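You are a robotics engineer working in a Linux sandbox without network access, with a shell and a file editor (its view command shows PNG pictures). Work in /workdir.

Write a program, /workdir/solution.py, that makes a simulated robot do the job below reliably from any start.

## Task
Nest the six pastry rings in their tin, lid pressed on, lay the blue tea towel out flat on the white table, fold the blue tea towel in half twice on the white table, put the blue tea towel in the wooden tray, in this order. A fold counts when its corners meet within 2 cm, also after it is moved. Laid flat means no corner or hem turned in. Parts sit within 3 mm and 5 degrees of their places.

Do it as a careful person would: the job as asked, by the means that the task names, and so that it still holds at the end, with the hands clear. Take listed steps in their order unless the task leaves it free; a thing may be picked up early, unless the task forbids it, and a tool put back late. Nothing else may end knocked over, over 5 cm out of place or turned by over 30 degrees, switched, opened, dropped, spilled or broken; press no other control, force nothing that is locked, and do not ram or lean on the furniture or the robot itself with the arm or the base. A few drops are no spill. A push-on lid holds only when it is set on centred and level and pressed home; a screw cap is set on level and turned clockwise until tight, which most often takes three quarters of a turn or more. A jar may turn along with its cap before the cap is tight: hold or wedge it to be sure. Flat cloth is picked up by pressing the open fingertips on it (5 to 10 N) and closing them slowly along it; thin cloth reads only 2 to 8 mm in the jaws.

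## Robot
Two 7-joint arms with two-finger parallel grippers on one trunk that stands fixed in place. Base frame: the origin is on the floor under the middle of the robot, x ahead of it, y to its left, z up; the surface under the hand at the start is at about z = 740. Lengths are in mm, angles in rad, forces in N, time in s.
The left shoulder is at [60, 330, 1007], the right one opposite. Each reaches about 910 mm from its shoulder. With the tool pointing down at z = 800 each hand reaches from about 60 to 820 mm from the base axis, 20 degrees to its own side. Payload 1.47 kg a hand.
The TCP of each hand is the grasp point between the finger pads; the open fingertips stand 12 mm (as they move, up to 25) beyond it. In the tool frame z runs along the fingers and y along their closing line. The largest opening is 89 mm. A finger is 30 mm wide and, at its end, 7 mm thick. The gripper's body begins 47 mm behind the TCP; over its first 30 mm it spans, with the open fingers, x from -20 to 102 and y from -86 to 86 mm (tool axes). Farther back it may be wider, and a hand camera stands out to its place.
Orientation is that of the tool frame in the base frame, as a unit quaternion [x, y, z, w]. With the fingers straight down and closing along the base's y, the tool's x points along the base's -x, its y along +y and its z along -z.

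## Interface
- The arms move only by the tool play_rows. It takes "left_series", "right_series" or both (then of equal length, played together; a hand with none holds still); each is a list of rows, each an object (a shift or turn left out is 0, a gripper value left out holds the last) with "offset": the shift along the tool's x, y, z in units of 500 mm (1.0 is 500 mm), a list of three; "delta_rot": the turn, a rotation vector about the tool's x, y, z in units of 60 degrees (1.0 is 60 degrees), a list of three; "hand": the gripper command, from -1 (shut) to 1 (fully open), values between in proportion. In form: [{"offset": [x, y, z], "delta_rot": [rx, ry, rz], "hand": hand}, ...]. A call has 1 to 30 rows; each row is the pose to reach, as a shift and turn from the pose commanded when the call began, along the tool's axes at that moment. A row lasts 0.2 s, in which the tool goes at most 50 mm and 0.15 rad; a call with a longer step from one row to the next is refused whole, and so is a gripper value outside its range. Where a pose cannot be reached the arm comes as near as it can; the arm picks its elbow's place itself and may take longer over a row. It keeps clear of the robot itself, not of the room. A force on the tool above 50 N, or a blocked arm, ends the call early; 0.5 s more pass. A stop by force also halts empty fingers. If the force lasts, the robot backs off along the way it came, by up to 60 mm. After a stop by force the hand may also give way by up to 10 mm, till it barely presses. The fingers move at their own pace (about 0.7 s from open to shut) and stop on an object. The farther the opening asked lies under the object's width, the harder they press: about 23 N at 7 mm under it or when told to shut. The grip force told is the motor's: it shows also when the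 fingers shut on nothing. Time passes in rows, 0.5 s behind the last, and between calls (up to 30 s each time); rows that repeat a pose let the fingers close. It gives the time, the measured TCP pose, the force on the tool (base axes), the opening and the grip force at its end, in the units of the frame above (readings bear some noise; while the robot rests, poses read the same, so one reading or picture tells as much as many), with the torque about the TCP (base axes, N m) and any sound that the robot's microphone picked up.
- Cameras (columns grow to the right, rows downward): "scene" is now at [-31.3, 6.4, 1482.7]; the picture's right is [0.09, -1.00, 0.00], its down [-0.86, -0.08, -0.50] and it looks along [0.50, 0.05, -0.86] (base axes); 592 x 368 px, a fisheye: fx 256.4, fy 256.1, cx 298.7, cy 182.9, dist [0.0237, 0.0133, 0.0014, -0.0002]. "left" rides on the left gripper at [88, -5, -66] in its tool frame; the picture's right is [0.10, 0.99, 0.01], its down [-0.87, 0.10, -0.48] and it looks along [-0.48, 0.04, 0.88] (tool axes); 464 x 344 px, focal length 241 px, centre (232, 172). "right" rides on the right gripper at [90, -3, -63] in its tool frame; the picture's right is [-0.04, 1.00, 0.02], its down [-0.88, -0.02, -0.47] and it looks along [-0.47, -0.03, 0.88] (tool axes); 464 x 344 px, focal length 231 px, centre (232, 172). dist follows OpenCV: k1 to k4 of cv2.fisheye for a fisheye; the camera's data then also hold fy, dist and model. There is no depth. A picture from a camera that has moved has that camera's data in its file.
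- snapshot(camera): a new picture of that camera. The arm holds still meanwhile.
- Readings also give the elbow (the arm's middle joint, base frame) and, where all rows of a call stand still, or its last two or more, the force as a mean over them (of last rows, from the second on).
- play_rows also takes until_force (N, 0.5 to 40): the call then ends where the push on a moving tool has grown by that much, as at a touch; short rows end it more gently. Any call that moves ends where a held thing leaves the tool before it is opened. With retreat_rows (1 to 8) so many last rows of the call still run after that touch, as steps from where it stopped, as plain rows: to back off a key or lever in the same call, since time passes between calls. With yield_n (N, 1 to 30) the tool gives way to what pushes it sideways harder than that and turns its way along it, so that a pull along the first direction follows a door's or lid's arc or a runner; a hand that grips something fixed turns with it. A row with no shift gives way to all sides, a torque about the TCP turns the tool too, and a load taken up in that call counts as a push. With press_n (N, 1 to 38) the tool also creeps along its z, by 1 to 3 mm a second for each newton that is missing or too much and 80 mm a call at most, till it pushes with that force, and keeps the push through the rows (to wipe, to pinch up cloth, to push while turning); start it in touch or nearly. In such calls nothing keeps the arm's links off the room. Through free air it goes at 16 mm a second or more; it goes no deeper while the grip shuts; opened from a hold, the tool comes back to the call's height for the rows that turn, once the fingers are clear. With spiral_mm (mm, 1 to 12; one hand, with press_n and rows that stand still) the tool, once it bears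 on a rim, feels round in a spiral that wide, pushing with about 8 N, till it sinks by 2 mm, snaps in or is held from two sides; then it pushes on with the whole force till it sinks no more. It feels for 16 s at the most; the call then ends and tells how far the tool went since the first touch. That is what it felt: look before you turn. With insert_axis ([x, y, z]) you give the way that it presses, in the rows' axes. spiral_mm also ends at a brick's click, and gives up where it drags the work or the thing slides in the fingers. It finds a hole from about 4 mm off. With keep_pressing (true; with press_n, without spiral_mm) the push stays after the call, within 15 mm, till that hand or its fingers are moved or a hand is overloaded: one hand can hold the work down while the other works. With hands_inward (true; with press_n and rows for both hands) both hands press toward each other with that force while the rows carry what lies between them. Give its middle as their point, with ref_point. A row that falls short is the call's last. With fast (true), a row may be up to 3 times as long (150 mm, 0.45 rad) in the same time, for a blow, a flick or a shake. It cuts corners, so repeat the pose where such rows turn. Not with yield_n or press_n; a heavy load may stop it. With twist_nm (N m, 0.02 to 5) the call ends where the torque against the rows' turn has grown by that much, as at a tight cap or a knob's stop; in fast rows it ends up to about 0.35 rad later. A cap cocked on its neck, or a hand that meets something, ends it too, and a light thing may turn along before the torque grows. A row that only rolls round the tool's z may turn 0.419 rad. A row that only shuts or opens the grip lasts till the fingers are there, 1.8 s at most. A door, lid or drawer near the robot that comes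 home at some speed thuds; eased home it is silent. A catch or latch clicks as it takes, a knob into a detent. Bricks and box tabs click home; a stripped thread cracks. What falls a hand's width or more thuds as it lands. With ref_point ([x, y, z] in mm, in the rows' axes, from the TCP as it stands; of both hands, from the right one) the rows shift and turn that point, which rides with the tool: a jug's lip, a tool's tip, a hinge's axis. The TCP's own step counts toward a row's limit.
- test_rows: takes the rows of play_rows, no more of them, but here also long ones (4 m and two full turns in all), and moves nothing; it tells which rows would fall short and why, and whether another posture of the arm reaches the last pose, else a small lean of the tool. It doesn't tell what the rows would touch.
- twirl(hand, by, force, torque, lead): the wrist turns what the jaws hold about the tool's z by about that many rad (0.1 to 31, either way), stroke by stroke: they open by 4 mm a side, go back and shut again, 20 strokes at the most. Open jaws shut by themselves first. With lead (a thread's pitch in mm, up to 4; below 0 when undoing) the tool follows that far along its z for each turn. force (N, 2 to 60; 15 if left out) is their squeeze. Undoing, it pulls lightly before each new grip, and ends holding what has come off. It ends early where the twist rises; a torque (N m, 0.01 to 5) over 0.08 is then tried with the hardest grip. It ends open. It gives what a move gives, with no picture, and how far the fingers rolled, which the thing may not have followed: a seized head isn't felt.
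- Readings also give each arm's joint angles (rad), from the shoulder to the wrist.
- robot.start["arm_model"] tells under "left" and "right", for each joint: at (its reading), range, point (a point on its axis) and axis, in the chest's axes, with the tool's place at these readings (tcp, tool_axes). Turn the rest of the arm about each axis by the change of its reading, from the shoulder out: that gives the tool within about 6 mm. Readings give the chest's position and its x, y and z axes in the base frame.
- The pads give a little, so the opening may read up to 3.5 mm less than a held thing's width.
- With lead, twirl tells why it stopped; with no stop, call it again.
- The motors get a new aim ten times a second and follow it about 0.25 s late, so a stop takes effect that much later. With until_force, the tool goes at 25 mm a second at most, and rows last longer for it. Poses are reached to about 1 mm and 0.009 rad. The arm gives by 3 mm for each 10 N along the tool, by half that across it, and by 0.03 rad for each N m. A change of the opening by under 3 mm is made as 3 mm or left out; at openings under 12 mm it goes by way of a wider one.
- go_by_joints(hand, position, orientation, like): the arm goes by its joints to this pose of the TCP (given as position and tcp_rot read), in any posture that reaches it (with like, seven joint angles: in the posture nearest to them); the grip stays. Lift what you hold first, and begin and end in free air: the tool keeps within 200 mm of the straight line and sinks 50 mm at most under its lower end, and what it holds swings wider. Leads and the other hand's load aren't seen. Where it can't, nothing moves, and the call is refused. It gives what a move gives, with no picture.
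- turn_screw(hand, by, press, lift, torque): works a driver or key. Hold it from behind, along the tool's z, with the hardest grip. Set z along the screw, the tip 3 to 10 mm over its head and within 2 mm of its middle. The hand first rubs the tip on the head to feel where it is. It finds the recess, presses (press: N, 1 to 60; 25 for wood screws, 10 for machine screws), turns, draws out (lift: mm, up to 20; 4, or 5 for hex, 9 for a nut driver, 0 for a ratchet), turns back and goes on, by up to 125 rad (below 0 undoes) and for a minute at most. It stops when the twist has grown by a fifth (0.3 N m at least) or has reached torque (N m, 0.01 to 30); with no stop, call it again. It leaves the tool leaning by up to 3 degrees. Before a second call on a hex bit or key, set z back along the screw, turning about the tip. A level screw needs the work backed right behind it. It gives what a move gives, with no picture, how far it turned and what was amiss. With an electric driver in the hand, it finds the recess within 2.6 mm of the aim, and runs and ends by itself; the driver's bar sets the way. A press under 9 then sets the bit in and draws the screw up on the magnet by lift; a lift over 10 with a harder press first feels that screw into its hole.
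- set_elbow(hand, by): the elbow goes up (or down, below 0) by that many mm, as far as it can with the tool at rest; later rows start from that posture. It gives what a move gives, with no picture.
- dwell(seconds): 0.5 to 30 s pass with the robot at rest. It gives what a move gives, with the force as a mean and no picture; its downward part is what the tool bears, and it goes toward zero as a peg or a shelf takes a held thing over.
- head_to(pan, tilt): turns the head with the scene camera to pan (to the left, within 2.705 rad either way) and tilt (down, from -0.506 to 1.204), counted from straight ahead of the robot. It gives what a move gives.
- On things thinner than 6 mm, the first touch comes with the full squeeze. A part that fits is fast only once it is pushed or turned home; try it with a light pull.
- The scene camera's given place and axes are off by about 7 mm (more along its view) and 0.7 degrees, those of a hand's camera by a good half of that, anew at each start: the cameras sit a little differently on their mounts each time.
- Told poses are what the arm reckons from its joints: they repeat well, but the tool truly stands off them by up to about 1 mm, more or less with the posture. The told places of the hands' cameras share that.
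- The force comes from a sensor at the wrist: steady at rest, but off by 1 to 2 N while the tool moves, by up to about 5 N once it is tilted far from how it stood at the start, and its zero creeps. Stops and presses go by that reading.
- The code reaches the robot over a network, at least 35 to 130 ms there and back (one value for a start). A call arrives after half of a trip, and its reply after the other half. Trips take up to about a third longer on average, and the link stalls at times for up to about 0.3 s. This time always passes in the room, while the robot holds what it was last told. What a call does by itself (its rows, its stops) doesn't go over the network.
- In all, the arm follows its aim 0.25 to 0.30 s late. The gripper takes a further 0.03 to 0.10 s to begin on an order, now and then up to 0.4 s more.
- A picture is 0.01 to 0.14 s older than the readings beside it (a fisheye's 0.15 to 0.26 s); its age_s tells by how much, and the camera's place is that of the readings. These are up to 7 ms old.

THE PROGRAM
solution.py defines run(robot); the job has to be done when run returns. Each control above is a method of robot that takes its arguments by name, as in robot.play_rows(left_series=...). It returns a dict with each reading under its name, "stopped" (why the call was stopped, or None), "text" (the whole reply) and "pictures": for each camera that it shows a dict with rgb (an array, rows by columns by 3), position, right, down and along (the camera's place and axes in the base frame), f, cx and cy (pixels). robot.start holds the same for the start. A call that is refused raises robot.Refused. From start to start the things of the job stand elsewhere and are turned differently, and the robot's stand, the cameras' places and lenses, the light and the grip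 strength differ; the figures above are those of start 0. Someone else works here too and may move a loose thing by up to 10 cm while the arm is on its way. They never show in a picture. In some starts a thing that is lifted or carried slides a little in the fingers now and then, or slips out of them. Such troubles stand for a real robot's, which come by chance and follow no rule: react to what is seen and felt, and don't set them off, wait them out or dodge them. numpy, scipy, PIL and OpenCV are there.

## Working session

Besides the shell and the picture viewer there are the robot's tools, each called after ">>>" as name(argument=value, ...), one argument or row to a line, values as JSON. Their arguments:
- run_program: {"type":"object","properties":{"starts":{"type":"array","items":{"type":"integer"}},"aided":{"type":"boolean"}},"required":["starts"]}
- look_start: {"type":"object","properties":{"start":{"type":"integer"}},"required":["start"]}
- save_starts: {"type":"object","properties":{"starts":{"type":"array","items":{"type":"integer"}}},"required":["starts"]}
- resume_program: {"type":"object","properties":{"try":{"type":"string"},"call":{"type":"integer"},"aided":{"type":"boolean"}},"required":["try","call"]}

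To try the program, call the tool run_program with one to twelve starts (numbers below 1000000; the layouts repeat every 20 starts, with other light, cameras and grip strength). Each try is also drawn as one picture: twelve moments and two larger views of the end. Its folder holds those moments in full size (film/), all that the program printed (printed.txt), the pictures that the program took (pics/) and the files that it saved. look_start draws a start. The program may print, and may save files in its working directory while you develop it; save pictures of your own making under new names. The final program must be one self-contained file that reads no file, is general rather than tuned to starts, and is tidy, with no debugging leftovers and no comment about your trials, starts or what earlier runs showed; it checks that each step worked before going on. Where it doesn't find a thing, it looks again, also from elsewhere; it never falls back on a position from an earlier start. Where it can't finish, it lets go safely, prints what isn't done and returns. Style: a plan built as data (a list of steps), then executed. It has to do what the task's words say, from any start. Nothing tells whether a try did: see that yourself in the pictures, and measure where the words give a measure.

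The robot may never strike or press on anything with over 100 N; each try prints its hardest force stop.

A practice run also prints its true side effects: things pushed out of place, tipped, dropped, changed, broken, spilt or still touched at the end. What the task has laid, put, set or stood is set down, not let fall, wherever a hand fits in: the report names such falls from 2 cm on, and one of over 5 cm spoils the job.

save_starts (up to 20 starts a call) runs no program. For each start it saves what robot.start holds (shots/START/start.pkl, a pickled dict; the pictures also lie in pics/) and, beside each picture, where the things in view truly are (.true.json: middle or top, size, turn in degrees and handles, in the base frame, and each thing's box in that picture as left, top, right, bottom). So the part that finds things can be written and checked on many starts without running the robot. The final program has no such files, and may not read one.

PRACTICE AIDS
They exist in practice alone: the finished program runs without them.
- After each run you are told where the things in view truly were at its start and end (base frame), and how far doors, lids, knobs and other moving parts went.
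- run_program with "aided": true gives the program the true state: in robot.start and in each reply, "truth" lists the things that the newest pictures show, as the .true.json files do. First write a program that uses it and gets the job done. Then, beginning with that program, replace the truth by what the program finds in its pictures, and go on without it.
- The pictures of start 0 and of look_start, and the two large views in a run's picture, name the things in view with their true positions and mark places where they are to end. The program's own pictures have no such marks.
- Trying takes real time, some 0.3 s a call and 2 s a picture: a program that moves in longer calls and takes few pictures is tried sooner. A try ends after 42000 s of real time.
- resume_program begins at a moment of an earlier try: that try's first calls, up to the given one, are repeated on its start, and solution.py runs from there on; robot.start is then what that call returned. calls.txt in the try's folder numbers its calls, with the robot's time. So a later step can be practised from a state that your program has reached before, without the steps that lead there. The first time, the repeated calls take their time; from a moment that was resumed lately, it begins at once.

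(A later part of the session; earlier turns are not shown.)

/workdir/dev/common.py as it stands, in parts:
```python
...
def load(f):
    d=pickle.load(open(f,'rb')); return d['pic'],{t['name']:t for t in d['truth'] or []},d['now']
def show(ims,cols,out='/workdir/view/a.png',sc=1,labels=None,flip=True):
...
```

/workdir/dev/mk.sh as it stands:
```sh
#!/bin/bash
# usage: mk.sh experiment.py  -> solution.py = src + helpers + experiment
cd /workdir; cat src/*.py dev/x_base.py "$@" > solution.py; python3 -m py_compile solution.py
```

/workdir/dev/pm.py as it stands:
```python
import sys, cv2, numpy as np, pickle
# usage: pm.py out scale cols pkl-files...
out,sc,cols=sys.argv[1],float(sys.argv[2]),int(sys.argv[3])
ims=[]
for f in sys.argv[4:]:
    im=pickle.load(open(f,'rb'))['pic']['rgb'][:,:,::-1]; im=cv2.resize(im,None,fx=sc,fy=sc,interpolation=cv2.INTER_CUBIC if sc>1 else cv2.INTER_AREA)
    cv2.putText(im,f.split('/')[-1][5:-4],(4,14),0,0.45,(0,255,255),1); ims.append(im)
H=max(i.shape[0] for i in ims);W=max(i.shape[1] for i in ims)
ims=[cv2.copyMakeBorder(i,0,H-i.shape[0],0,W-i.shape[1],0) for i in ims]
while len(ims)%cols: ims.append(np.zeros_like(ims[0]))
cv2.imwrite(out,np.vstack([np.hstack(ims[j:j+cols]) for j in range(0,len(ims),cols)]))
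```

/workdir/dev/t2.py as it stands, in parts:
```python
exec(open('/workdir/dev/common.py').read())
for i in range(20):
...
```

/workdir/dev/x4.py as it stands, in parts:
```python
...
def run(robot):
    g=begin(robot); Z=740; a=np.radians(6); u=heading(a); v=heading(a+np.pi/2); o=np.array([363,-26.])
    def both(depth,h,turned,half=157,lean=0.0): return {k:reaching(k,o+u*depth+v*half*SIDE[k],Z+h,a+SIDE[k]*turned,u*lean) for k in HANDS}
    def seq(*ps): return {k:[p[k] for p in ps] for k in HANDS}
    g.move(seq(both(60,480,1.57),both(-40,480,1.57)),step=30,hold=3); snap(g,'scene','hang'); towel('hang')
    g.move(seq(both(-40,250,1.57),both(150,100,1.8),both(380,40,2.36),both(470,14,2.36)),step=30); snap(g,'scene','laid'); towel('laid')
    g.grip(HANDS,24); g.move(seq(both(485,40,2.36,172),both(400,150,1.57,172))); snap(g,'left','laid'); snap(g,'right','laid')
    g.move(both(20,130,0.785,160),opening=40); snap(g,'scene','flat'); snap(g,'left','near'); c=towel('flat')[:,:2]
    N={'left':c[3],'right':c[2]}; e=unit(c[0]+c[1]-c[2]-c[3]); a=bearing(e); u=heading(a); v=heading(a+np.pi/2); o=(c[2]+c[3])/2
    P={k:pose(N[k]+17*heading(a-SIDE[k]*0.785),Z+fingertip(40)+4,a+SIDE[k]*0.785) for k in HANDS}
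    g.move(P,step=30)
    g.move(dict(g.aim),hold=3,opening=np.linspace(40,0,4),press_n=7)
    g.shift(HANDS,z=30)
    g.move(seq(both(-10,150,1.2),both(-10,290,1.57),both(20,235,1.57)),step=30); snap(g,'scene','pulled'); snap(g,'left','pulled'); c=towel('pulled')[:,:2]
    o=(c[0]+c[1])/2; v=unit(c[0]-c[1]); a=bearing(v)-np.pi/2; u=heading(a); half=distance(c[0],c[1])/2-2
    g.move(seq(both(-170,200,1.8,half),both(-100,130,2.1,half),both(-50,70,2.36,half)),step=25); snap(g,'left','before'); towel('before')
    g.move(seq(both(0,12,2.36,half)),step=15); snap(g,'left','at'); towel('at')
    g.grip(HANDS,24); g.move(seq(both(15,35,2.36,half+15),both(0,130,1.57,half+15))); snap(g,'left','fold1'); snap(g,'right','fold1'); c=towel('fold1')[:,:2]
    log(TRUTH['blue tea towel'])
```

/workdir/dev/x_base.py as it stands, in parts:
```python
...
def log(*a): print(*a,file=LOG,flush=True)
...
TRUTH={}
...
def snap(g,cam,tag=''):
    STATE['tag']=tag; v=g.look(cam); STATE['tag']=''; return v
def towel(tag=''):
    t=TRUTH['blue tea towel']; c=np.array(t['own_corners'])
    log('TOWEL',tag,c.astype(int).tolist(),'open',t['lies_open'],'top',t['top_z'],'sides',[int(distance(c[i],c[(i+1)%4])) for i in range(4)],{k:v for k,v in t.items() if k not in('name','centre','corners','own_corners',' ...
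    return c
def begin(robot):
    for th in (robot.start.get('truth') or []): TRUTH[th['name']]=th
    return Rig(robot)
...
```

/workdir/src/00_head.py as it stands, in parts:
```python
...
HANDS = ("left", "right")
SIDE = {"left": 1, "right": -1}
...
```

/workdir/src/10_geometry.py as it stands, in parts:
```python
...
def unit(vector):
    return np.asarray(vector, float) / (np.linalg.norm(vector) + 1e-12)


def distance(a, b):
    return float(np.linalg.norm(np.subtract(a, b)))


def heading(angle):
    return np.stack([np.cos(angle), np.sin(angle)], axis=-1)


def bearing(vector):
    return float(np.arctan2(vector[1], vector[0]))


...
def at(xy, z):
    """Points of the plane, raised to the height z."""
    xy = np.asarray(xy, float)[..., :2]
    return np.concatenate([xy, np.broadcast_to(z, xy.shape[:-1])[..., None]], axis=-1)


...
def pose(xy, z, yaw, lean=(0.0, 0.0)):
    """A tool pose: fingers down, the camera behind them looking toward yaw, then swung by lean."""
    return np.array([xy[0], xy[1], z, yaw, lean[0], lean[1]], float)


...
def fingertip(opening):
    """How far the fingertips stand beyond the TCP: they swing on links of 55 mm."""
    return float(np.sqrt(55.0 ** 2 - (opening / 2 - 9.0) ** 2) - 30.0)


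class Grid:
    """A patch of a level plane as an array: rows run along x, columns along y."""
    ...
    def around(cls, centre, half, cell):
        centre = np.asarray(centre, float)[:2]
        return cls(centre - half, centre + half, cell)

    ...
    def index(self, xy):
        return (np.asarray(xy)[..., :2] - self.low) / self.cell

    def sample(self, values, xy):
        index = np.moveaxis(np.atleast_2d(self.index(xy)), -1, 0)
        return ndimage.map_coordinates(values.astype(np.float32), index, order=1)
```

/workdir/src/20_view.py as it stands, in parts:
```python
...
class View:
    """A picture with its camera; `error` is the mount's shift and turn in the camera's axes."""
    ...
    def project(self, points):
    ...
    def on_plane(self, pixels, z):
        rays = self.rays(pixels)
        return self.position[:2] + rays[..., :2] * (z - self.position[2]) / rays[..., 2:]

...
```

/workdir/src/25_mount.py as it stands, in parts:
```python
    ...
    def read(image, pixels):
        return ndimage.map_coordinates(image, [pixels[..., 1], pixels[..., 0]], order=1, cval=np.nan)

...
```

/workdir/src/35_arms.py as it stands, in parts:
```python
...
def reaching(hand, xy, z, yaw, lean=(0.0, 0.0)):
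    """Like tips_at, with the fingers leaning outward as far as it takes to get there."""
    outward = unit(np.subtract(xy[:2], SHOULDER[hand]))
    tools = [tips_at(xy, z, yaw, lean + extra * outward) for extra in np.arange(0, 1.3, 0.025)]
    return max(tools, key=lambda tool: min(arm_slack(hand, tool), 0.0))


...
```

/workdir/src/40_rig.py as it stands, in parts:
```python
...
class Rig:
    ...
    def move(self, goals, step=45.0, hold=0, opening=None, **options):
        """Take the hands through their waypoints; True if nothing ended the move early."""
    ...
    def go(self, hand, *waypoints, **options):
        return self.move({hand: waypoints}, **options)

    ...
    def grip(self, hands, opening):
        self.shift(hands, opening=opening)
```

View /workdir/view/a.png

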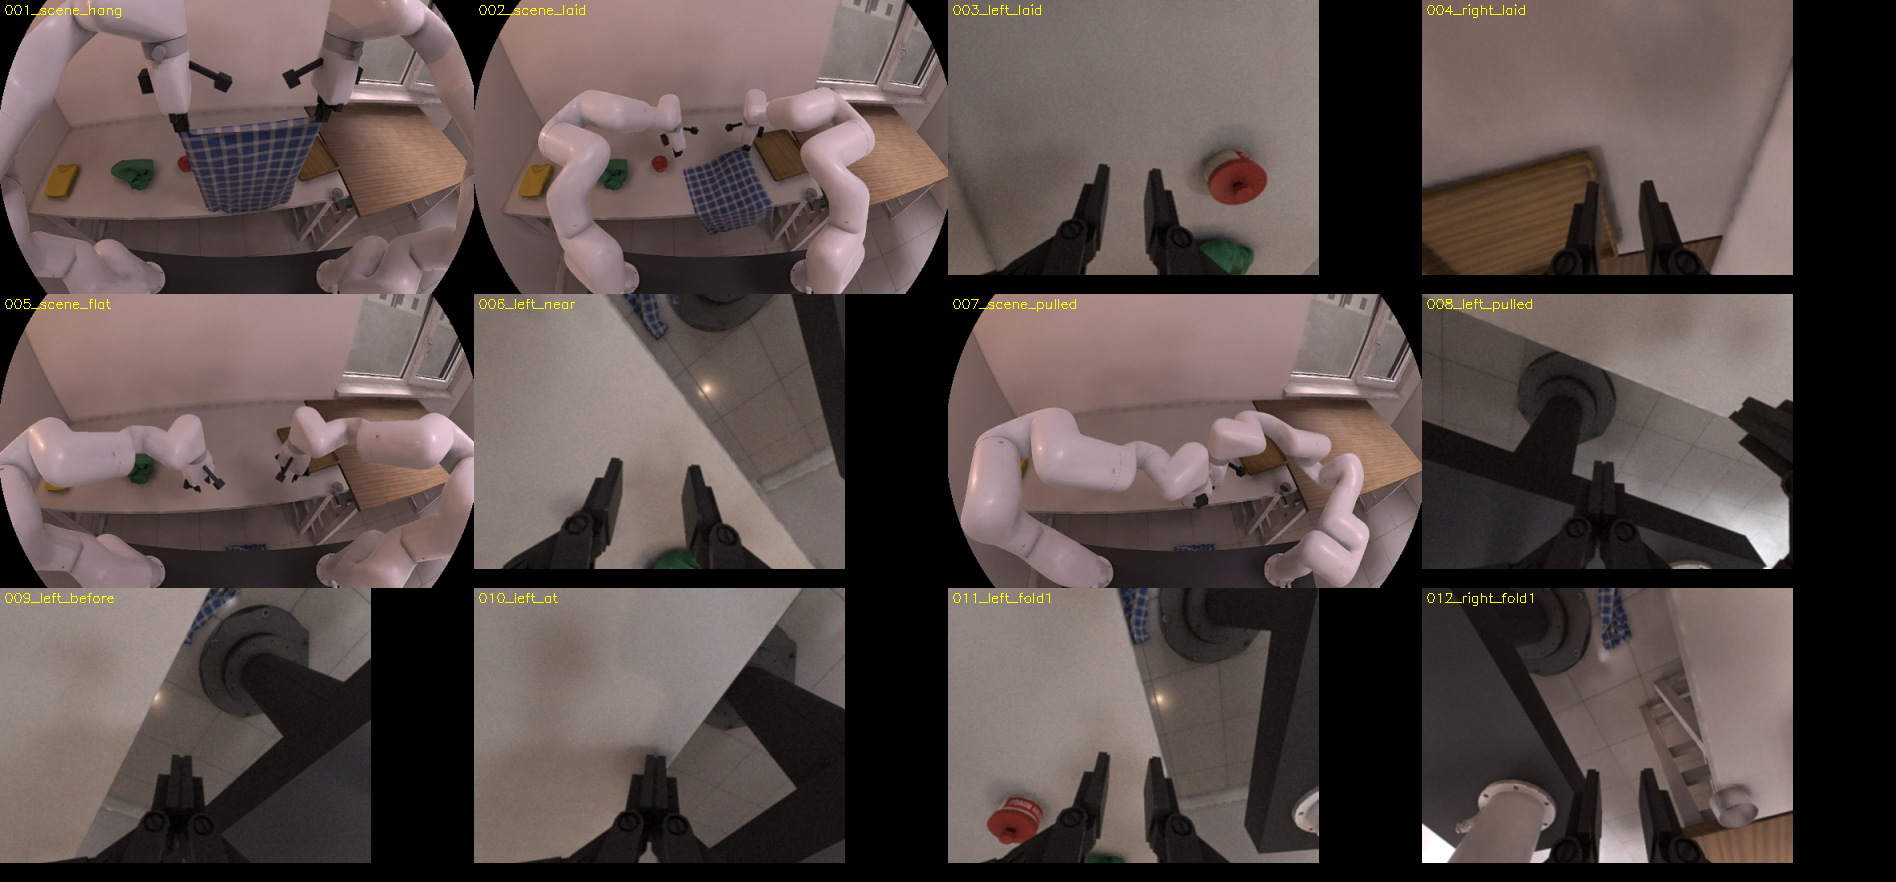

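```bash
cd /workdir; python3 - <<'E'
p='dev/x4.py'; s=open(p).read()
s=s.replace("half=157","half=151").replace("g.move(seq(both(-40,250,1.57),both(150,100,1.8),both(380,40,2.36),both(470,14,2.36)),step=30);","assert g.move(seq(both(-40,425,1.57),both(60,385,1.57),both(250,180,1.57),both(400,50,1.9),both(475,12,2.1,155)),step=30);")
open(p,'w').write(s)
E
dev/mk.sh dev/x4.py
```

```text
(no output)
```

>>> resume_program(
  try="007_start0",
  call=258,
  aided=true,
)

```text
start 0: the program crashed; ended at 334 s after 3 calls; force stops 0; side effects: blue towel is still touched; picture: runs/009_start0/film.png
truly, at the start (base frame, mm): smallest pastry ring middle [458.0, 148.0, 755.0], turned -138.0 degrees; very small pastry ring middle [397.0, -103.0, 755.0], turned -126.0 degrees; small pastry ring middle [386.0, 46.0, 755.0], turned -3.0 degrees; medium pastry ring middle [412.0, 328.0, 755.0], turned 118.0 degrees; large pastry ring middle [631.0, 111.0, 755.0], turned 9.0 degrees; largest pastry ring middle [502.0, -196.0, 755.0], turned -89.0 degrees; tin lid middle [428.0, 243.0, 754.0], turned -159.0 degrees; blue tea towel middle [645.0, -49.0, 764.0], its own corners [[736.0, 48.0, 741.0], [753.0, -44.0, 741.0], [528.0, -127.0, 741.0], [679.0, -43.0, 780.0]], 19% lying open; white table top [662.0, 359.0, 740.0], turned -84.0 degrees; linen tray top [658.0, -350.0, 746.0], turned -75.0 degrees; ring tin middle [581.0, 253.0, 759.0], turned -68.0 degrees; wooden tray middle [658.0, -350.0, 755.0], turned -75.0 degrees; green t-shirt middle [535.0, 528.0, 768.0], its own corners (two of the hem, then the upper outer ends) [[592.0, 475.0, 742.0], [501.0, 503.0, 741.0], [592.0, 593.0, 741.0], [580.0, 549.0, 777.0]], the middle of its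 top edge [569.0, 556.0, 769.0], 22% lying open
truly, at the end (base frame, mm): tin lid middle [583.0, 251.0, 784.0], turned -158.0 degrees; blue tea towel middle [628.0, -23.0, 742.0], its own corners [[823.0, 185.0, 741.0], [851.0, -130.0, 752.0], [437.0, -231.0, 741.0], [363.0, 91.0, 744.0]], 96% lying open; white table top [662.0, 359.0, 740.0], turned -84.0 degrees; linen tray top [658.0, -350.0, 746.0], turned -75.0 degrees; ring tin middle [583.0, 251.0, 759.0], turned -68.0 degrees; wooden tray middle [658.0, -350.0, 755.0], turned -75.0 degrees; green t-shirt middle [535.0, 528.0, 768.0], its own corners (two of the hem, then the upper outer ends) [[592.0, 475.0, 742.0], [501.0, 503.0, 741.0], [592.0, 593.0, 741.0], [580.0, 549.0, 777.0]], the middle of its top edge [569.0, 556.0, 769.0], 22% lying open
Traceback (most recent call last):
  File "solution.py", line 538, in run
    assert g.move(seq(both(-40,425,1.57),both(60,385,1.57),both(250,180,1.57),both(400,50,1.9),both(475,12,2.1,155)),step=30); snap(g,'scene','laid'); towel('laid')
           ~~~~~~^^^^^^^^^^^^^^^^^^^^^^^^^^^^^^^^^^^^^^^^^^^^^^^^^^^^^^^^^^^^^^^^^^^^^^^^^^^^^^^^^^^^^^^^^^^^^^^^^^^^^^^^^^^^
AssertionError
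```

```bash
cd /workdir; grep -v snap runs/009_start0/log.txt | cut -c1-330; python3 dev/pm.py view/a.png 0.8 4 runs/009_start0/snap_*
```

```text
  #1 play 11  t=328 real 9.0    ('l', [307.5, 119.8, 1244.4], [0.3, -0.1, -0.1], 1.1) ('r', [339.1, -180.7, 1245.0], [0.2, 0.3, -0.9], 2.9)
TOWEL hang [[308, 119, 1219], [339, -181, 1220], [368, -192, 779], [345, 127, 768]] open 0.11 top 1234.0 sides [301, 442, 320, 452] {}
  #3 play 26  t=334 real 21.3 stopped in row 26 (left hand): the held thing left the tool; th   ('l', [811.9, 181.1, 773.6], [0.3, 0.1, 0.0], 0.0) ('r', [841.0, -133.2, 774.6], [-0.6, 1.0, 0.1], 2.9)
```

View /workdir/view/a.png

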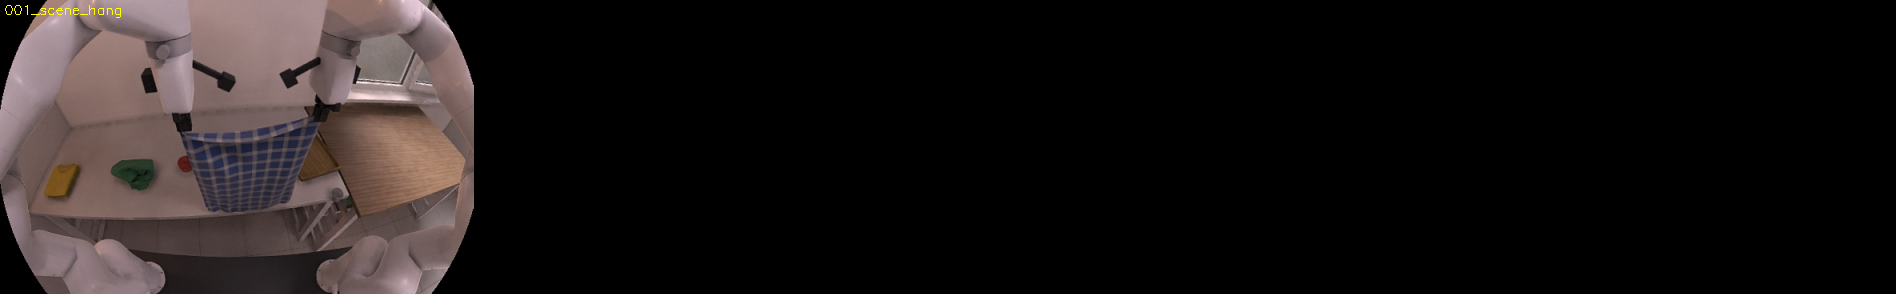

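```bash
cd /workdir; python3 - <<'E'
p='dev/x4.py'; s=open(p).read()
s=s.replace("assert g.move","g.move").replace("    P={k:pose(N[k]","    both.__defaults__=(160,0.0)\n    P={k:pose(N[k]").replace("N[k]+17*","N[k]+21*").replace("fingertip(40)+4,a+","fingertip(46)+4,a+").replace("opening=40); snap(g,'scene','flat')","opening=46); snap(g,'scene','flat')").replace("np.linspace(40,0,4)","np.linspace(46,0,4)")
open(p,'w').write(s)
E
dev/mk.sh dev/x4.py
```

```text
(no output)
```

>>> resume_program(
  try="007_start0",
  call=258,
  aided=true,
)

```text
start 0: the program ran to its end; ended at 364 s after 25 calls; force stops 0; side effects: none; picture: runs/010_start0/film.png
truly, at the start (base frame, mm): smallest pastry ring middle [458.0, 148.0, 755.0], turned -138.0 degrees; very small pastry ring middle [397.0, -103.0, 755.0], turned -126.0 degrees; small pastry ring middle [386.0, 46.0, 755.0], turned -3.0 degrees; medium pastry ring middle [412.0, 328.0, 755.0], turned 118.0 degrees; large pastry ring middle [631.0, 111.0, 755.0], turned 9.0 degrees; largest pastry ring middle [502.0, -196.0, 755.0], turned -89.0 degrees; tin lid middle [428.0, 243.0, 754.0], turned -159.0 degrees; blue tea towel middle [645.0, -49.0, 764.0], its own corners [[736.0, 48.0, 741.0], [753.0, -44.0, 741.0], [528.0, -127.0, 741.0], [679.0, -43.0, 780.0]], 19% lying open; white table top [662.0, 359.0, 740.0], turned -84.0 degrees; linen tray top [658.0, -350.0, 746.0], turned -75.0 degrees; ring tin middle [581.0, 253.0, 759.0], turned -68.0 degrees; wooden tray middle [658.0, -350.0, 755.0], turned -75.0 degrees; green t-shirt middle [535.0, 528.0, 768.0], its own corners (two of the hem, then the upper outer ends) [[592.0, 475.0, 742.0], [501.0, 503.0, 741.0], [592.0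, 593.0, 741.0], [580.0, 549.0, 777.0]], the middle of its top edge [569.0, 556.0, 769.0], 22% lying open
truly, at the end (base frame, mm): largest pastry ring middle [400.0, -429.0, 755.0], turned -90.0 degrees; tin lid middle [583.0, 251.0, 784.0], turned -158.0 degrees; blue tea towel middle [524.0, 2.0, 743.0], its own corners [[595.0, 173.0, 741.0], [652.0, -148.0, 746.0], [675.0, -122.0, 746.0], [592.0, 177.0, 761.0]], 52% lying open; white table top [662.0, 359.0, 740.0], turned -84.0 degrees; linen tray top [658.0, -350.0, 746.0], turned -75.0 degrees; ring tin middle [583.0, 251.0, 759.0], turned -68.0 degrees; wooden tray middle [658.0, -350.0, 755.0], turned -75.0 degrees; green t-shirt middle [535.0, 528.0, 768.0], its own corners (two of the hem, then the upper outer ends) [[592.0, 475.0, 742.0], [501.0, 503.0, 741.0], [592.0, 593.0, 741.0], [580.0, 549.0, 777.0]], the middle of its top edge [569.0, 556.0, 769.0], 22% lying open
```

```bash
cd /workdir; grep -v snap runs/010_start0/log.txt | tail -n +4 | cut -c1-330; python3 dev/pm.py view/a.png 0.8 4 runs/010_start0/snap_*
```

```text
TOWEL laid [[823, 185, 741], [851, -130, 753], [437, -231, 741], [363, 91, 744]] open 0.96 top 770.0 sides [316, 426, 330, 469] {}
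  #5 play 1  t=335 real 3.1    ('l', [812.4, 181.0, 773.5], [0.3, 0.1, 0.1], 24.1) ('r', [840.8, -133.0, 774.8], [-0.4, 1.1, 0.0], 24.1)
  #6 play 10  t=338 real 4.2    ('l', [743.1, 186.2, 913.1], [0.2, 0.0, 0.2], 24.1) ('r', [775.4, -156.6, 912.9], [0.0, 0.4, -0.4], 24.1)
  #9 play 9  t=342 real 1.7    ('l', [367.4, 133.2, 896.0], [0.5, -0.2, 0.2], 46.1) ('r', [401.0, -181.9, 895.7], [0.1, 0.2, -0.7], 46.1)
TOWEL flat [[823, 185, 741], [869, -131, 763], [437, -231, 741], [363, 91, 744]] open 0.98 top 763.0 sides [320, 443, 330, 469] {}
  #12 play 5  t=345 real 2.9    ('l', [379.6, 80.8, 766.1], [0.0, 0.0, 0.1], 46.1) ('r', [448.1, -211.6, 768.7], [0.1, 0.2, -0.4], 46.1)
  #13 play 4 {'press_n': 7} t=351 real 20.2    ('l', [383.3, 77.4, 766.1], [1.9, -2.7, 7.2], 2.5) ('r', [450.0, -209.5, 766.3], [-0.5, 2.3, 8.2], 2.2)
  #14 play 1  t=352 real 3.5    ('l', [379.6, 80.0, 791.4], [0.8, -3.0, 0.0], 2.5) ('r', [446.7, -210.7, 791.3], [-0.5, 3.1, -0.6], 2.2)
  #15 play 13  t=355 real 11.9    ('l', [386.5, 87.2, 1001.2], [1.8, -7.0, 0.1], 2.5) ('r', [454.7, -221.4, 999.7], [-1.2, 6.9, -0.7], 1.4)
TOWEL pulled [[581, 168, 741], [641, -143, 762], [453, -230, 964], [387, 83, 976]] open 0.48 top 989.0 sides [317, 289, 320, 316] {}
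  #18 play 11  t=358 real 10.1    ('l', [531.8, 157.6, 833.1], [1.0, -4.7, 0.3], 2.5) ('r', [592.5, -148.6, 835.9], [-0.6, 4.5, -0.7], 1.1)
TOWEL before [[594, 172, 741], [630, -144, 762], [579, -153, 800], [535, 155, 808]] open 0.46 top 823.0 sides [318, 64, 311, 90] {}
  #20 play 6  t=360 real 7.8 stopped in row 6 (right hand): the held thing left the tool; th   ('l', [581.2, 170.7, 774.6], [0.2, 0.2, 0.0], 2.5) ('r', [641.3, -145.0, 774.6], [0.3, -0.1, -0.7], 0.0)
TOWEL at [[596, 173, 741], [652, -148, 746], [677, -120, 748], [584, 168, 749]] open 0.51 top 763.0 sides [325, 37, 302, 15] {}
  #22 play 1  t=362 real 3.6    ('l', [580.9, 170.8, 774.3], [0.0, 0.0, 0.0], 23.8) ('r', [641.1, -144.7, 774.7], [0.3, 0.0, -0.6], 24.1)
  #23 play 8  t=364 real 2.7    ('l', [578.8, 179.4, 894.1], [0.1, 0.1, -0.2], 23.8) ('r', [644.4, -156.2, 893.9], [0.0, 0.0, -1.0], 24.1)
TOWEL fold1 [[595, 173, 741], [652, -148, 746], [675, -122, 746], [592, 177, 761]] open 0.52 top 761.0 sides [326, 34, 310, 20] {}
{'name': 'blue tea towel', 'centre': [524.0, 2.0, 743.0], 'corners': [[379.0, 139.0, 741.0], [444.0, -186.0, 744.0], [675.0, -122.0, 746.0], [604.0, 178.0, 751.0]], 'top_z': 761.0, 'own_corners': [[595.0, 173.0, 741.0], [652.0, -148.0, 746.0], [675.0, -122.0, 746.0], [592.0, 177.0, 761.0]], 'lies_open': 0.52}
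```

View /workdir/view/a.png

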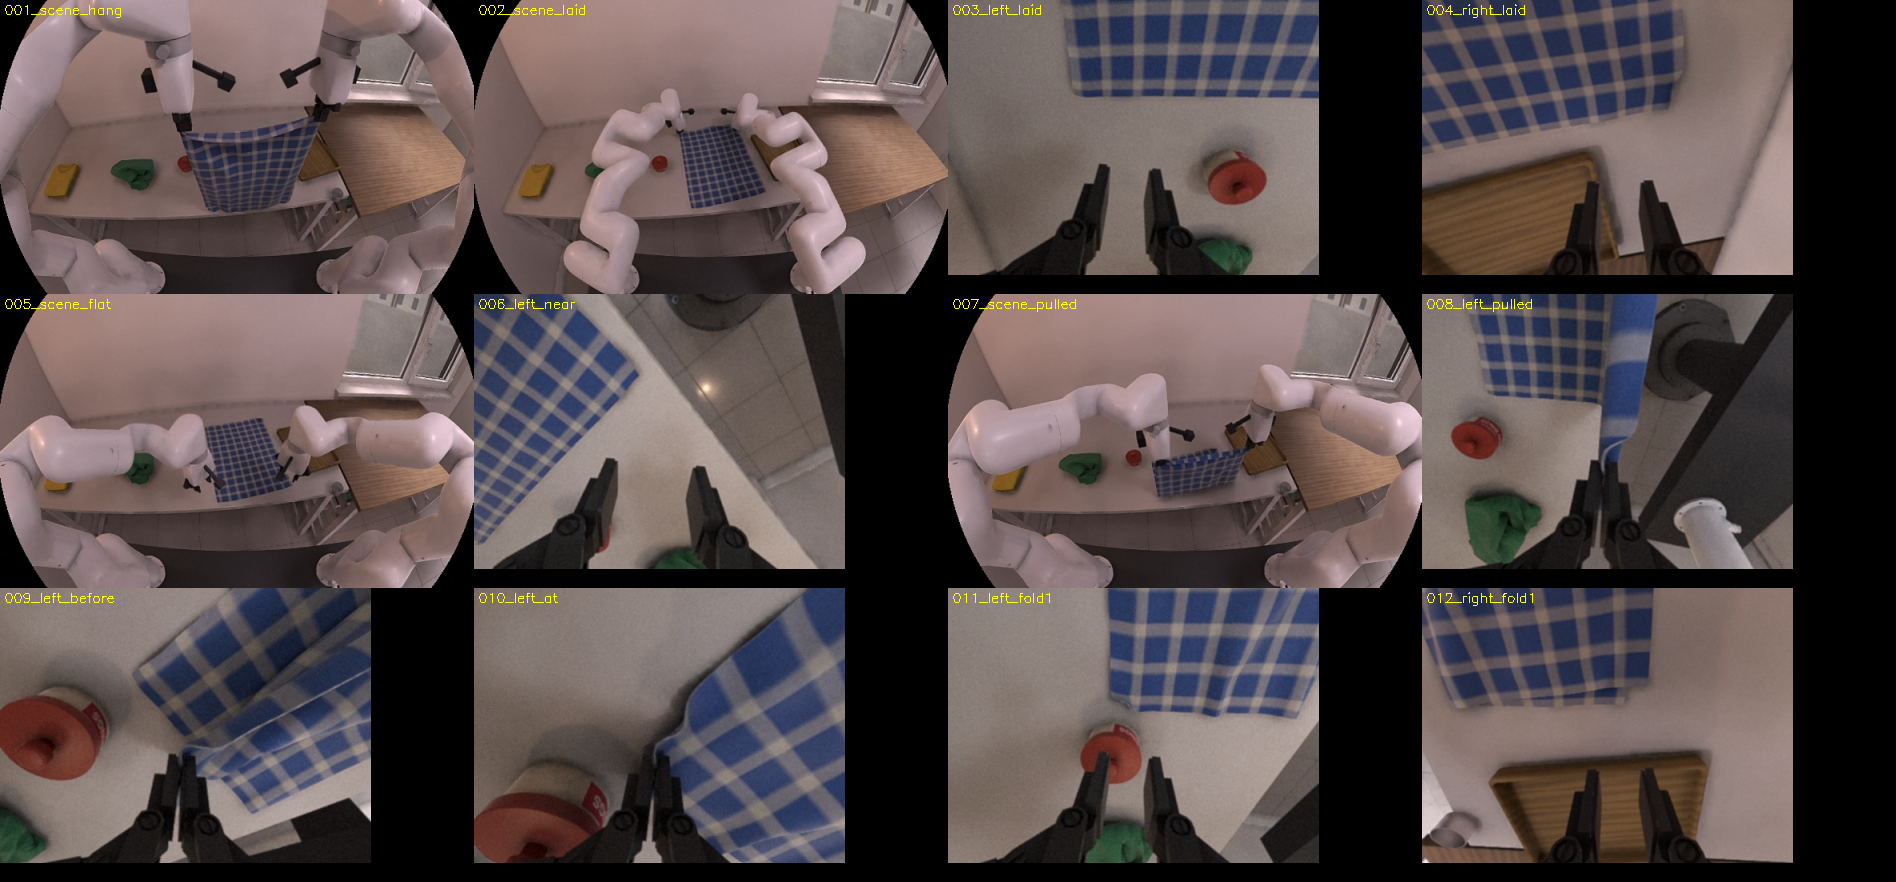

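```bash
cd /workdir; cat > dev/top.py <<'E'
exec(open('/workdir/dev/common.py').read())
# usage: top.py Z cx cy half cell cols pkls
Z,cx,cy,half,cell,cols=map(float,sys.argv[1:7]); ims=[]
for f in sys.argv[7:]:
    d=pickle.load(open(f,'rb')); v=View(d['pic'],d.get('mount')); G=Grid.around((cx,cy),half,cell)
    im,seen=v.sample(at(G.xy,Z)); im=np.clip(im*1.4*seen[...,None],0,255).astype(np.uint8).copy()
    for t in d['truth'] or []:
        if 'towel' in t['name']:
            for c in t['own_corners']:
                i=G.index(v.on_plane(v.project(np.array(c)),Z)); cv2.circle(im,(int(i[1]),int(i[0])),2,(255,0,0),-1)
    ims.append(im)
show(ims,int(cols),labels=[f.split('snap_')[1] for f in sys.argv[7:]])
E
python3 dev/top.py 742 620 -20 290 1 3 runs/010_start0/snap_00[3-6]* runs/010_start0/snap_01[12]*
```

```text
(no output)
```

View /workdir/view/a.png

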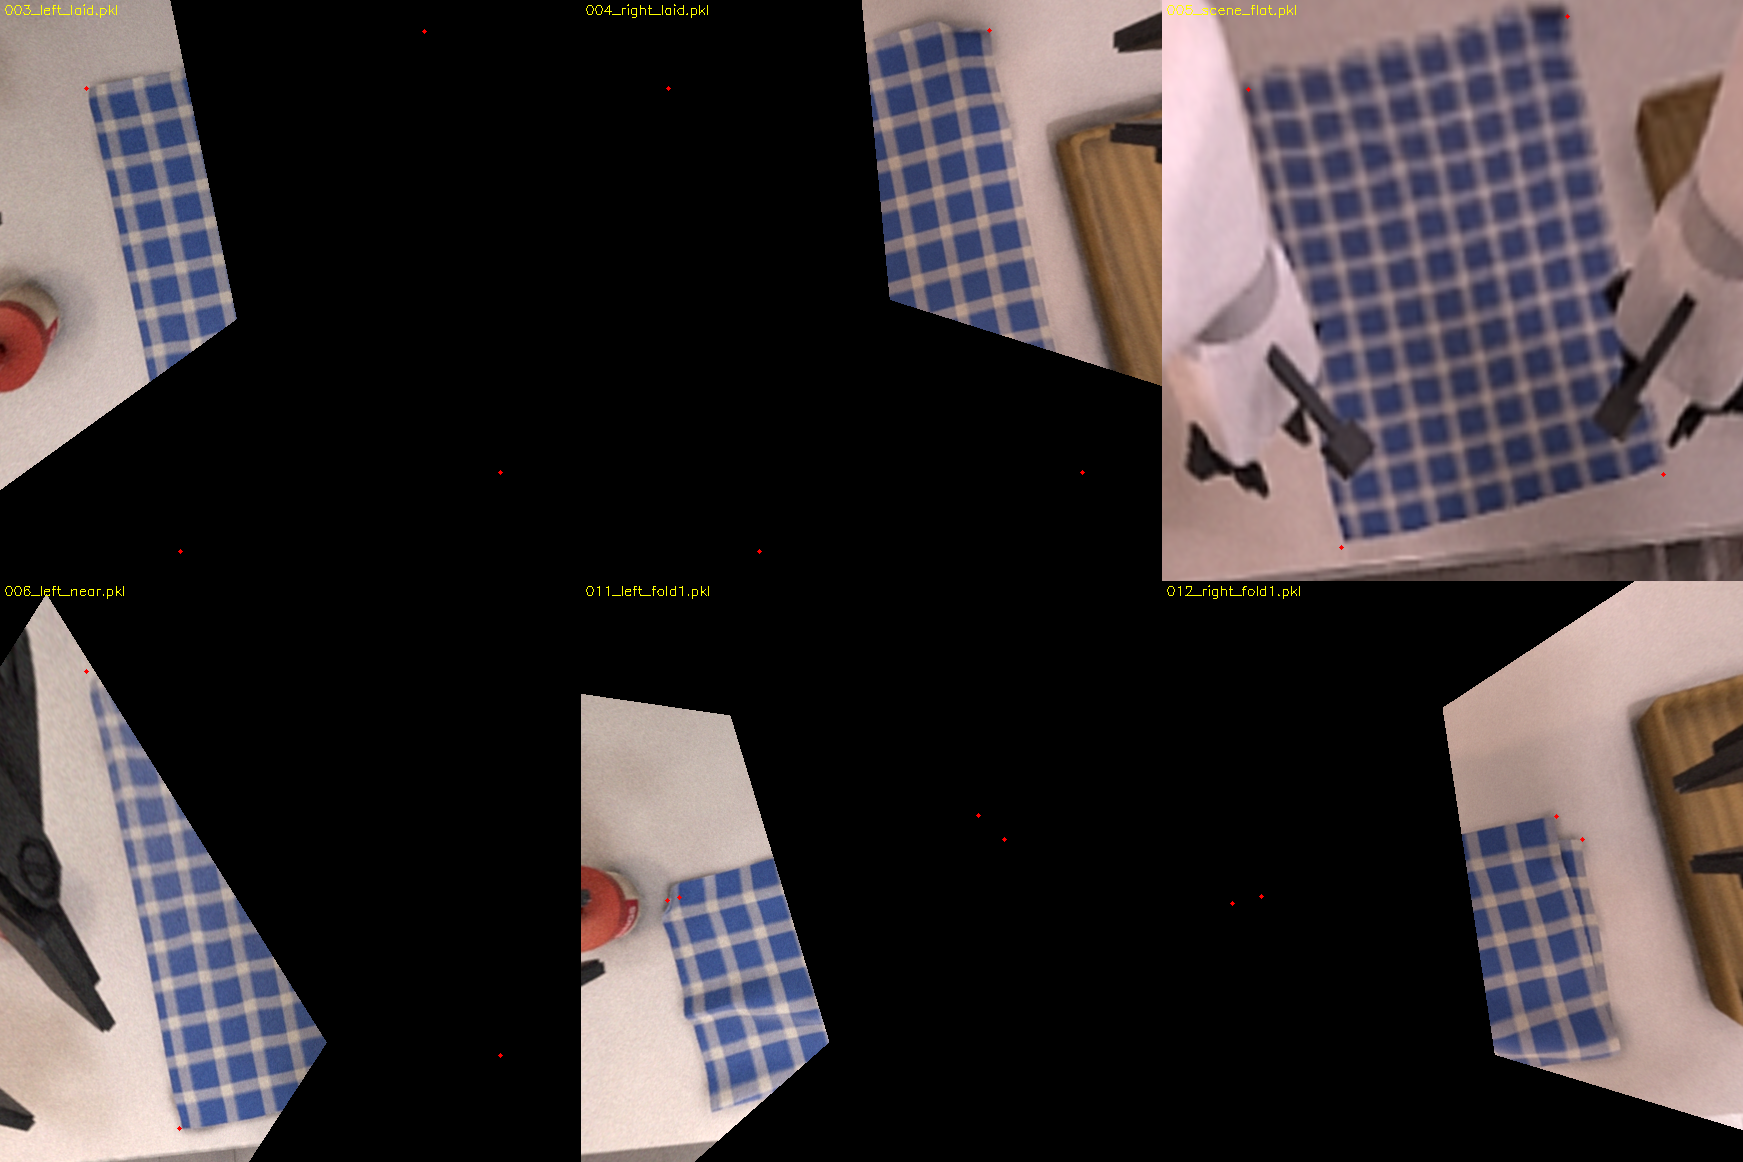

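```bash
cd /workdir; cat > dev/x5h.py <<'E'
def seq(*ps): return {k:[p[k] for p in ps] for k in ps[0]}
def pinch2(g,P,Z,w,press=7):
    g.move({k:pose(xy,Z+110,yaw) for k,(xy,yaw) in P.items()},opening=w)
    g.move({k:pose(xy,Z+fingertip(w)+8,yaw) for k,(xy,yaw) in P.items()},step=30)
    g.move({k:g.aim[k] for k in P},hold=3,opening=np.linspace(w,0,4),press_n=press)
    g.move({k:pose(xy,Z+50,yaw) for k,(xy,yaw) in P.items()})
def gaps(c): return [round(distance(c[i],c[j])) for i,j in((0,3),(1,2),(0,1),(2,3),(0,2),(1,3))]
E
cat > dev/x5.py <<'E'
def run(robot):
    g=begin(robot); Z=740
    snap(g,'scene'); c=towel('flat')[:,:2]
    u=unit(c[0]-c[3]); a=bearing(u); v=heading(a+np.pi/2); o=(c[2]+c[3])/2
    b=heading(a-0.785); k1=o+u*470-v*165
    g.go('right',reaching('right',k1-b*70,Z+60,a-0.785-1.57),opening=0)
    g.go('right',reaching('right',k1-b*70,Z+12,a-0.785-1.57),reaching('right',k1+b*15,Z+12,a-0.785-1.57),reaching('right',k1+b*15,Z+100,a-0.785-1.57),step=15)
    snap(g,'right','wiped'); towel('wiped')
    pinch2(g,{k:(o+u*235+v*SIDE[k]*148,a+SIDE[k]*1.57) for k in HANDS},Z,46)
    snap(g,'left','pinched')
    def both(depth,h,half=148,lean=0.0): return {k:reaching(k,o+u*depth+v*half*SIDE[k],Z+h,a+SIDE[k]*1.57,u*lean) for k in HANDS}
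    g.move(both(235,255),step=30,hold=2); snap(g,'scene','hang'); log(gaps(towel('hang')))
    a=np.radians(6); u=heading(a); v=heading(a+np.pi/2); o=np.array([363,-26.])
    g.move(seq(both(330,240),both(300,205),both(180,90,lean=0.4),both(80,25,lean=0.8),both(30,18,lean=0.8)),step=25); snap(g,'left','laid'); log(gaps(towel('laid')))
    g.grip(HANDS,20); g.move(seq(both(0,45,lean=0.8),both(100,160,120))); snap(g,'left','fold1'); snap(g,'right','fold1'); c=towel('fold1'); log(gaps(c)); c=c[:,:2]
    v=unit(c[0]+c[3]-c[1]-c[2]); a=bearing(v)-np.pi/2; u=heading(a); o=c.mean(axis=0)-u*117
    g.move({'left':pose(o-u*100+v*150,Z+130,a),'right':pose(o+u*100-v*150,Z+130,a-np.pi)})
    pinch2(g,{'left':(o-u*98,a),'right':(o+u*98,a-np.pi)},Z,50)
    snap(g,'left','pinched'); snap(g,'right','pinched')
    def both(side,h,half=98,lean=0.0): return {k:reaching(k,o+v*side-u*half*SIDE[k],Z+h,a-(k=='right')*np.pi,v*lean) for k in HANDS}
    g.move(both(0,185),step=25,hold=2); snap(g,'scene','hang2'); log(gaps(towel('hang2')))
    g.move(seq(both(130,170),both(105,135),both(20,65,lean=0.4),both(-50,28,lean=0.7),both(-90,22,lean=0.7)),step=20); snap(g,'scene','laid2'); log(gaps(towel('laid2')))
    g.grip(HANDS,24); g.move(seq(both(-120,50,lean=0.7),both(0,160,110))); snap(g,'left','fold2'); snap(g,'right','fold2'); c=towel('fold2'); log(gaps(c)); log(TRUTH['blue tea towel'])
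E
dev/mk.sh dev/x5h.py dev/x5.py
```

```text
(no output)
```

>>> resume_program(
  try="010_start0",
  call=269,
  aided=true,
)

```text
start 0: the program ran to its end; ended at 395 s after 32 calls; force stops 0; side effects: none; picture: runs/011_start0/film.png
truly, at the start (base frame, mm): smallest pastry ring middle [458.0, 148.0, 755.0], turned -138.0 degrees; very small pastry ring middle [397.0, -103.0, 755.0], turned -126.0 degrees; small pastry ring middle [386.0, 46.0, 755.0], turned -3.0 degrees; medium pastry ring middle [412.0, 328.0, 755.0], turned 118.0 degrees; large pastry ring middle [631.0, 111.0, 755.0], turned 9.0 degrees; largest pastry ring middle [502.0, -196.0, 755.0], turned -89.0 degrees; tin lid middle [428.0, 243.0, 754.0], turned -159.0 degrees; blue tea towel middle [645.0, -49.0, 764.0], its own corners [[736.0, 48.0, 741.0], [753.0, -44.0, 741.0], [528.0, -127.0, 741.0], [679.0, -43.0, 780.0]], 19% lying open; white table top [662.0, 359.0, 740.0], turned -84.0 degrees; linen tray top [658.0, -350.0, 746.0], turned -75.0 degrees; ring tin middle [581.0, 253.0, 759.0], turned -68.0 degrees; wooden tray middle [658.0, -350.0, 755.0], turned -75.0 degrees; green t-shirt middle [535.0, 528.0, 768.0], its own corners (two of the hem, then the upper outer ends) [[592.0, 475.0, 742.0], [501.0, 503.0, 741.0], [592.0, 593.0, 741.0], [580.0, 549.0, 777.0]], the middle of its top edge [569.0, 556.0, 769.0], 22% lying open
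truly, at the end (base frame, mm): largest pastry ring middle [400.0, -429.0, 755.0], turned -90.0 degrees; tin lid middle [583.0, 251.0, 784.0], turned -158.0 degrees; blue tea towel middle [581.0, 41.0, 753.0], its own corners [[763.0, 170.0, 741.0], [646.0, -31.0, 762.0], [414.0, 34.0, 741.0], [379.0, 65.0, 742.0]], 35% lying open; white table top [662.0, 359.0, 740.0], turned -84.0 degrees; linen tray top [658.0, -350.0, 746.0], turned -75.0 degrees; ring tin middle [583.0, 251.0, 759.0], turned -68.0 degrees; wooden tray middle [658.0, -350.0, 755.0], turned -75.0 degrees
```

```bash
cd /workdir; grep -v snap runs/011_start0/log.txt | cut -c1-300; python3 dev/pm.py view/a.png 0.75 5 runs/011_start0/snap_*
```

```text
TOWEL flat [[823, 185, 741], [869, -131, 763], [437, -231, 741], [363, 91, 744]] open 0.98 top 763.0 sides [320, 443, 330, 469] {}
  #2 play 12  t=346 real 2.5    ('r', [824.8, -102.8, 823.2], [-0.3, 0.9, -0.1], 0.0)
  #3 play 16  t=350 real 5.9    ('r', [889.4, -150.9, 859.4], [-0.9, 1.9, 0.0], 0.0)
TOWEL wiped [[823, 185, 741], [877, -133, 762], [437, -231, 741], [363, 91, 744]] open 0.98 top 762.0 sides [323, 451, 330, 469] {}
  #5 play 9  t=353 real 1.9    ('l', [599.9, 123.1, 849.8], [0.2, -0.1, 0.0], 46.1) ('r', [658.8, -168.7, 850.5], [0.1, 0.2, -0.5], 45.7)
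  #6 play 3  t=355 real 1.2    ('l', [599.0, 123.5, 770.1], [0.2, -0.1, -0.2], 46.1) ('r', [658.9, -168.4, 771.3], [0.2, 0.0, -0.9], 45.7)
  #7 play 4 {'press_n': 7} t=358 real 6.7    ('l', [600.6, 122.9, 766.2], [0.3, -0.1, 6.2], 0.0) ('r', [660.5, -168.3, 766.1], [-1.7, -0.3, 6.5], 0.0)
  #8 play 1  t=359 real 2.2    ('l', [598.8, 123.1, 785.5], [0.3, 0.1, 0.2], 0.0) ('r', [657.7, -167.3, 784.7], [0.5, 0.3, -0.5], 0.0)
  #10 play 10  t=361 real 1.7    ('l', [600.1, 121.2, 1019.1], [0.2, 0.1, 0.1], 0.0) ('r', [660.0, -168.7, 1019.5], [0.2, 0.4, -0.5], 0.0)
TOWEL hang [[823, 185, 741], [877, -133, 762], [446, -232, 741], [369, 92, 743]] open 0.97 top 762.0 sides [323, 442, 333, 463] {}
[463, 443, 323, 333, 562, 556]
  #12 play 22  t=367 real 3.7    ('l', [360.6, 121.5, 774.3], [0.3, -0.3, 0.1], 0.0) ('r', [391.2, -172.2, 774.1], [-1.0, 2.4, 0.3], 0.0)
TOWEL laid [[823, 185, 741], [877, -133, 762], [446, -232, 741], [369, 92, 743]] open 0.97 top 762.0 sides [323, 442, 333, 463] {}
[463, 443, 323, 333, 562, 556]
  #14 play 1  t=368 real 0.8    ('l', [360.6, 121.5, 774.3], [0.2, -0.3, -0.1], 20.2) ('r', [391.5, -172.3, 774.0], [-1.0, 2.4, 0.4], 20.2)
  ! clearance -14 slack 220
  #15 play 8  t=372 real 2.1    ('l', [450.2, 102.1, 924.6], [0.1, -0.1, 0.1], 20.2) ('r', [475.6, -134.8, 924.2], [0.3, 0.3, -0.5], 20.2)
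TOWEL fold1 [[823, 185, 741], [877, -133, 762], [446, -232, 741], [369, 92, 743]] open 0.97 top 762.0 sides [323, 442, 333, 463] {}
[463, 443, 323, 333, 562, 556]
  ! clearance 5 slack 98
  #18 play 12  t=375 real 1.9    ('l', [386.6, 79.9, 869.7], [0.3, -0.1, -0.2], 20.2) ('r', [642.6, -172.6, 869.0], [0.2, -0.1, -0.6], 20.2)
  #19 play 4  t=378 real 1.8  REACH  ('l', [404.8, -1.0, 858.4], [0.2, 0.0, 0.0], 50.0) ('r', [619.6, -64.0, 854.7], [0.4, -0.1, -0.6], 50.0)
  #20 play 4  t=380 real 2.2    ('l', [417.7, -64.7, 770.4], [0.1, -0.1, -0.1], 50.0) ('r', [610.0, -25.1, 770.3], [0.4, -0.1, -0.6], 50.0)
  #21 play 4 {'press_n': 7} t=383 real 9.0    ('l', [419.7, -66.0, 766.2], [-0.7, 0.9, 7.8], 1.1) ('r', [611.6, -24.5, 766.3], [0.3, -0.1, 7.1], 1.4)
  #22 play 1  t=384 real 3.8    ('l', [416.3, -64.1, 785.6], [0.3, 0.1, 0.0], 1.1) ('r', [608.4, -26.2, 784.1], [0.5, 0.2, -0.2], 1.4)
  #25 play 9  t=386 real 4.5  REACH  ('l', [417.8, -64.1, 874.4], [0.4, -0.2, -0.3], 1.1) ('r', [608.9, -26.9, 877.9], [0.2, 0.1, -0.7], 1.4)
TOWEL hang2 [[766, 173, 741], [800, -128, 762], [438, -158, 741], [390, -9, 741]] open 0.56 top 863.0 sides [303, 363, 156, 417] {}
[418, 364, 304, 157, 466, 427]
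  #27 play 25  t=392 real 20.4  REACH  ('l', [413.3, -43.2, 836.4], [0.1, 0.1, -0.1], 0.7) ('r', [608.4, -14.7, 826.9], [-0.6, -1.0, 1.1], 1.4)
TOWEL laid2 [[763, 170, 741], [646, -31, 762], [414, 34, 741], [379, 65, 742]] open 0.32 top 815.0 sides [233, 241, 46, 398] {}
[398, 242, 234, 47, 375, 284]
  #29 play 1  t=393 real 3.2    ('l', [413.3, -43.4, 836.4], [0.0, 0.0, 0.2], 24.1) ('r', [608.3, -14.6, 826.9], [-0.4, -1.0, 1.1], 23.8)
  #30 play 10  t=394 real 1.1  REACH  ('l', [417.2, -64.4, 832.7], [0.1, 0.1, 0.2], 24.1) ('r', [614.3, -47.1, 823.3], [-1.1, -0.3, 1.3], 23.8)
TOWEL fold2 [[763, 170, 741], [646, -31, 762], [414, 34, 741], [379, 65, 742]] open 0.35 top 798.0 sides [233, 241, 46, 398] {}
[398, 242, 234, 47, 375, 284]
{'name': 'blue tea towel', 'centre': [581.0, 41.0, 753.0], 'corners': [[379.0, 65.0, 742.0], [413.0, -75.0, 757.0], [742.0, 72.0, 756.0], [763.0, 170.0, 741.0]], 'top_z': 798.0, 'own_corners': [[763.0, 170.0, 741.0], [646.0, -31.0, 762.0], [414.0, 34.0, 741.0], [379.0, 65.0, 742.0]], 'lies_open': 0.
```

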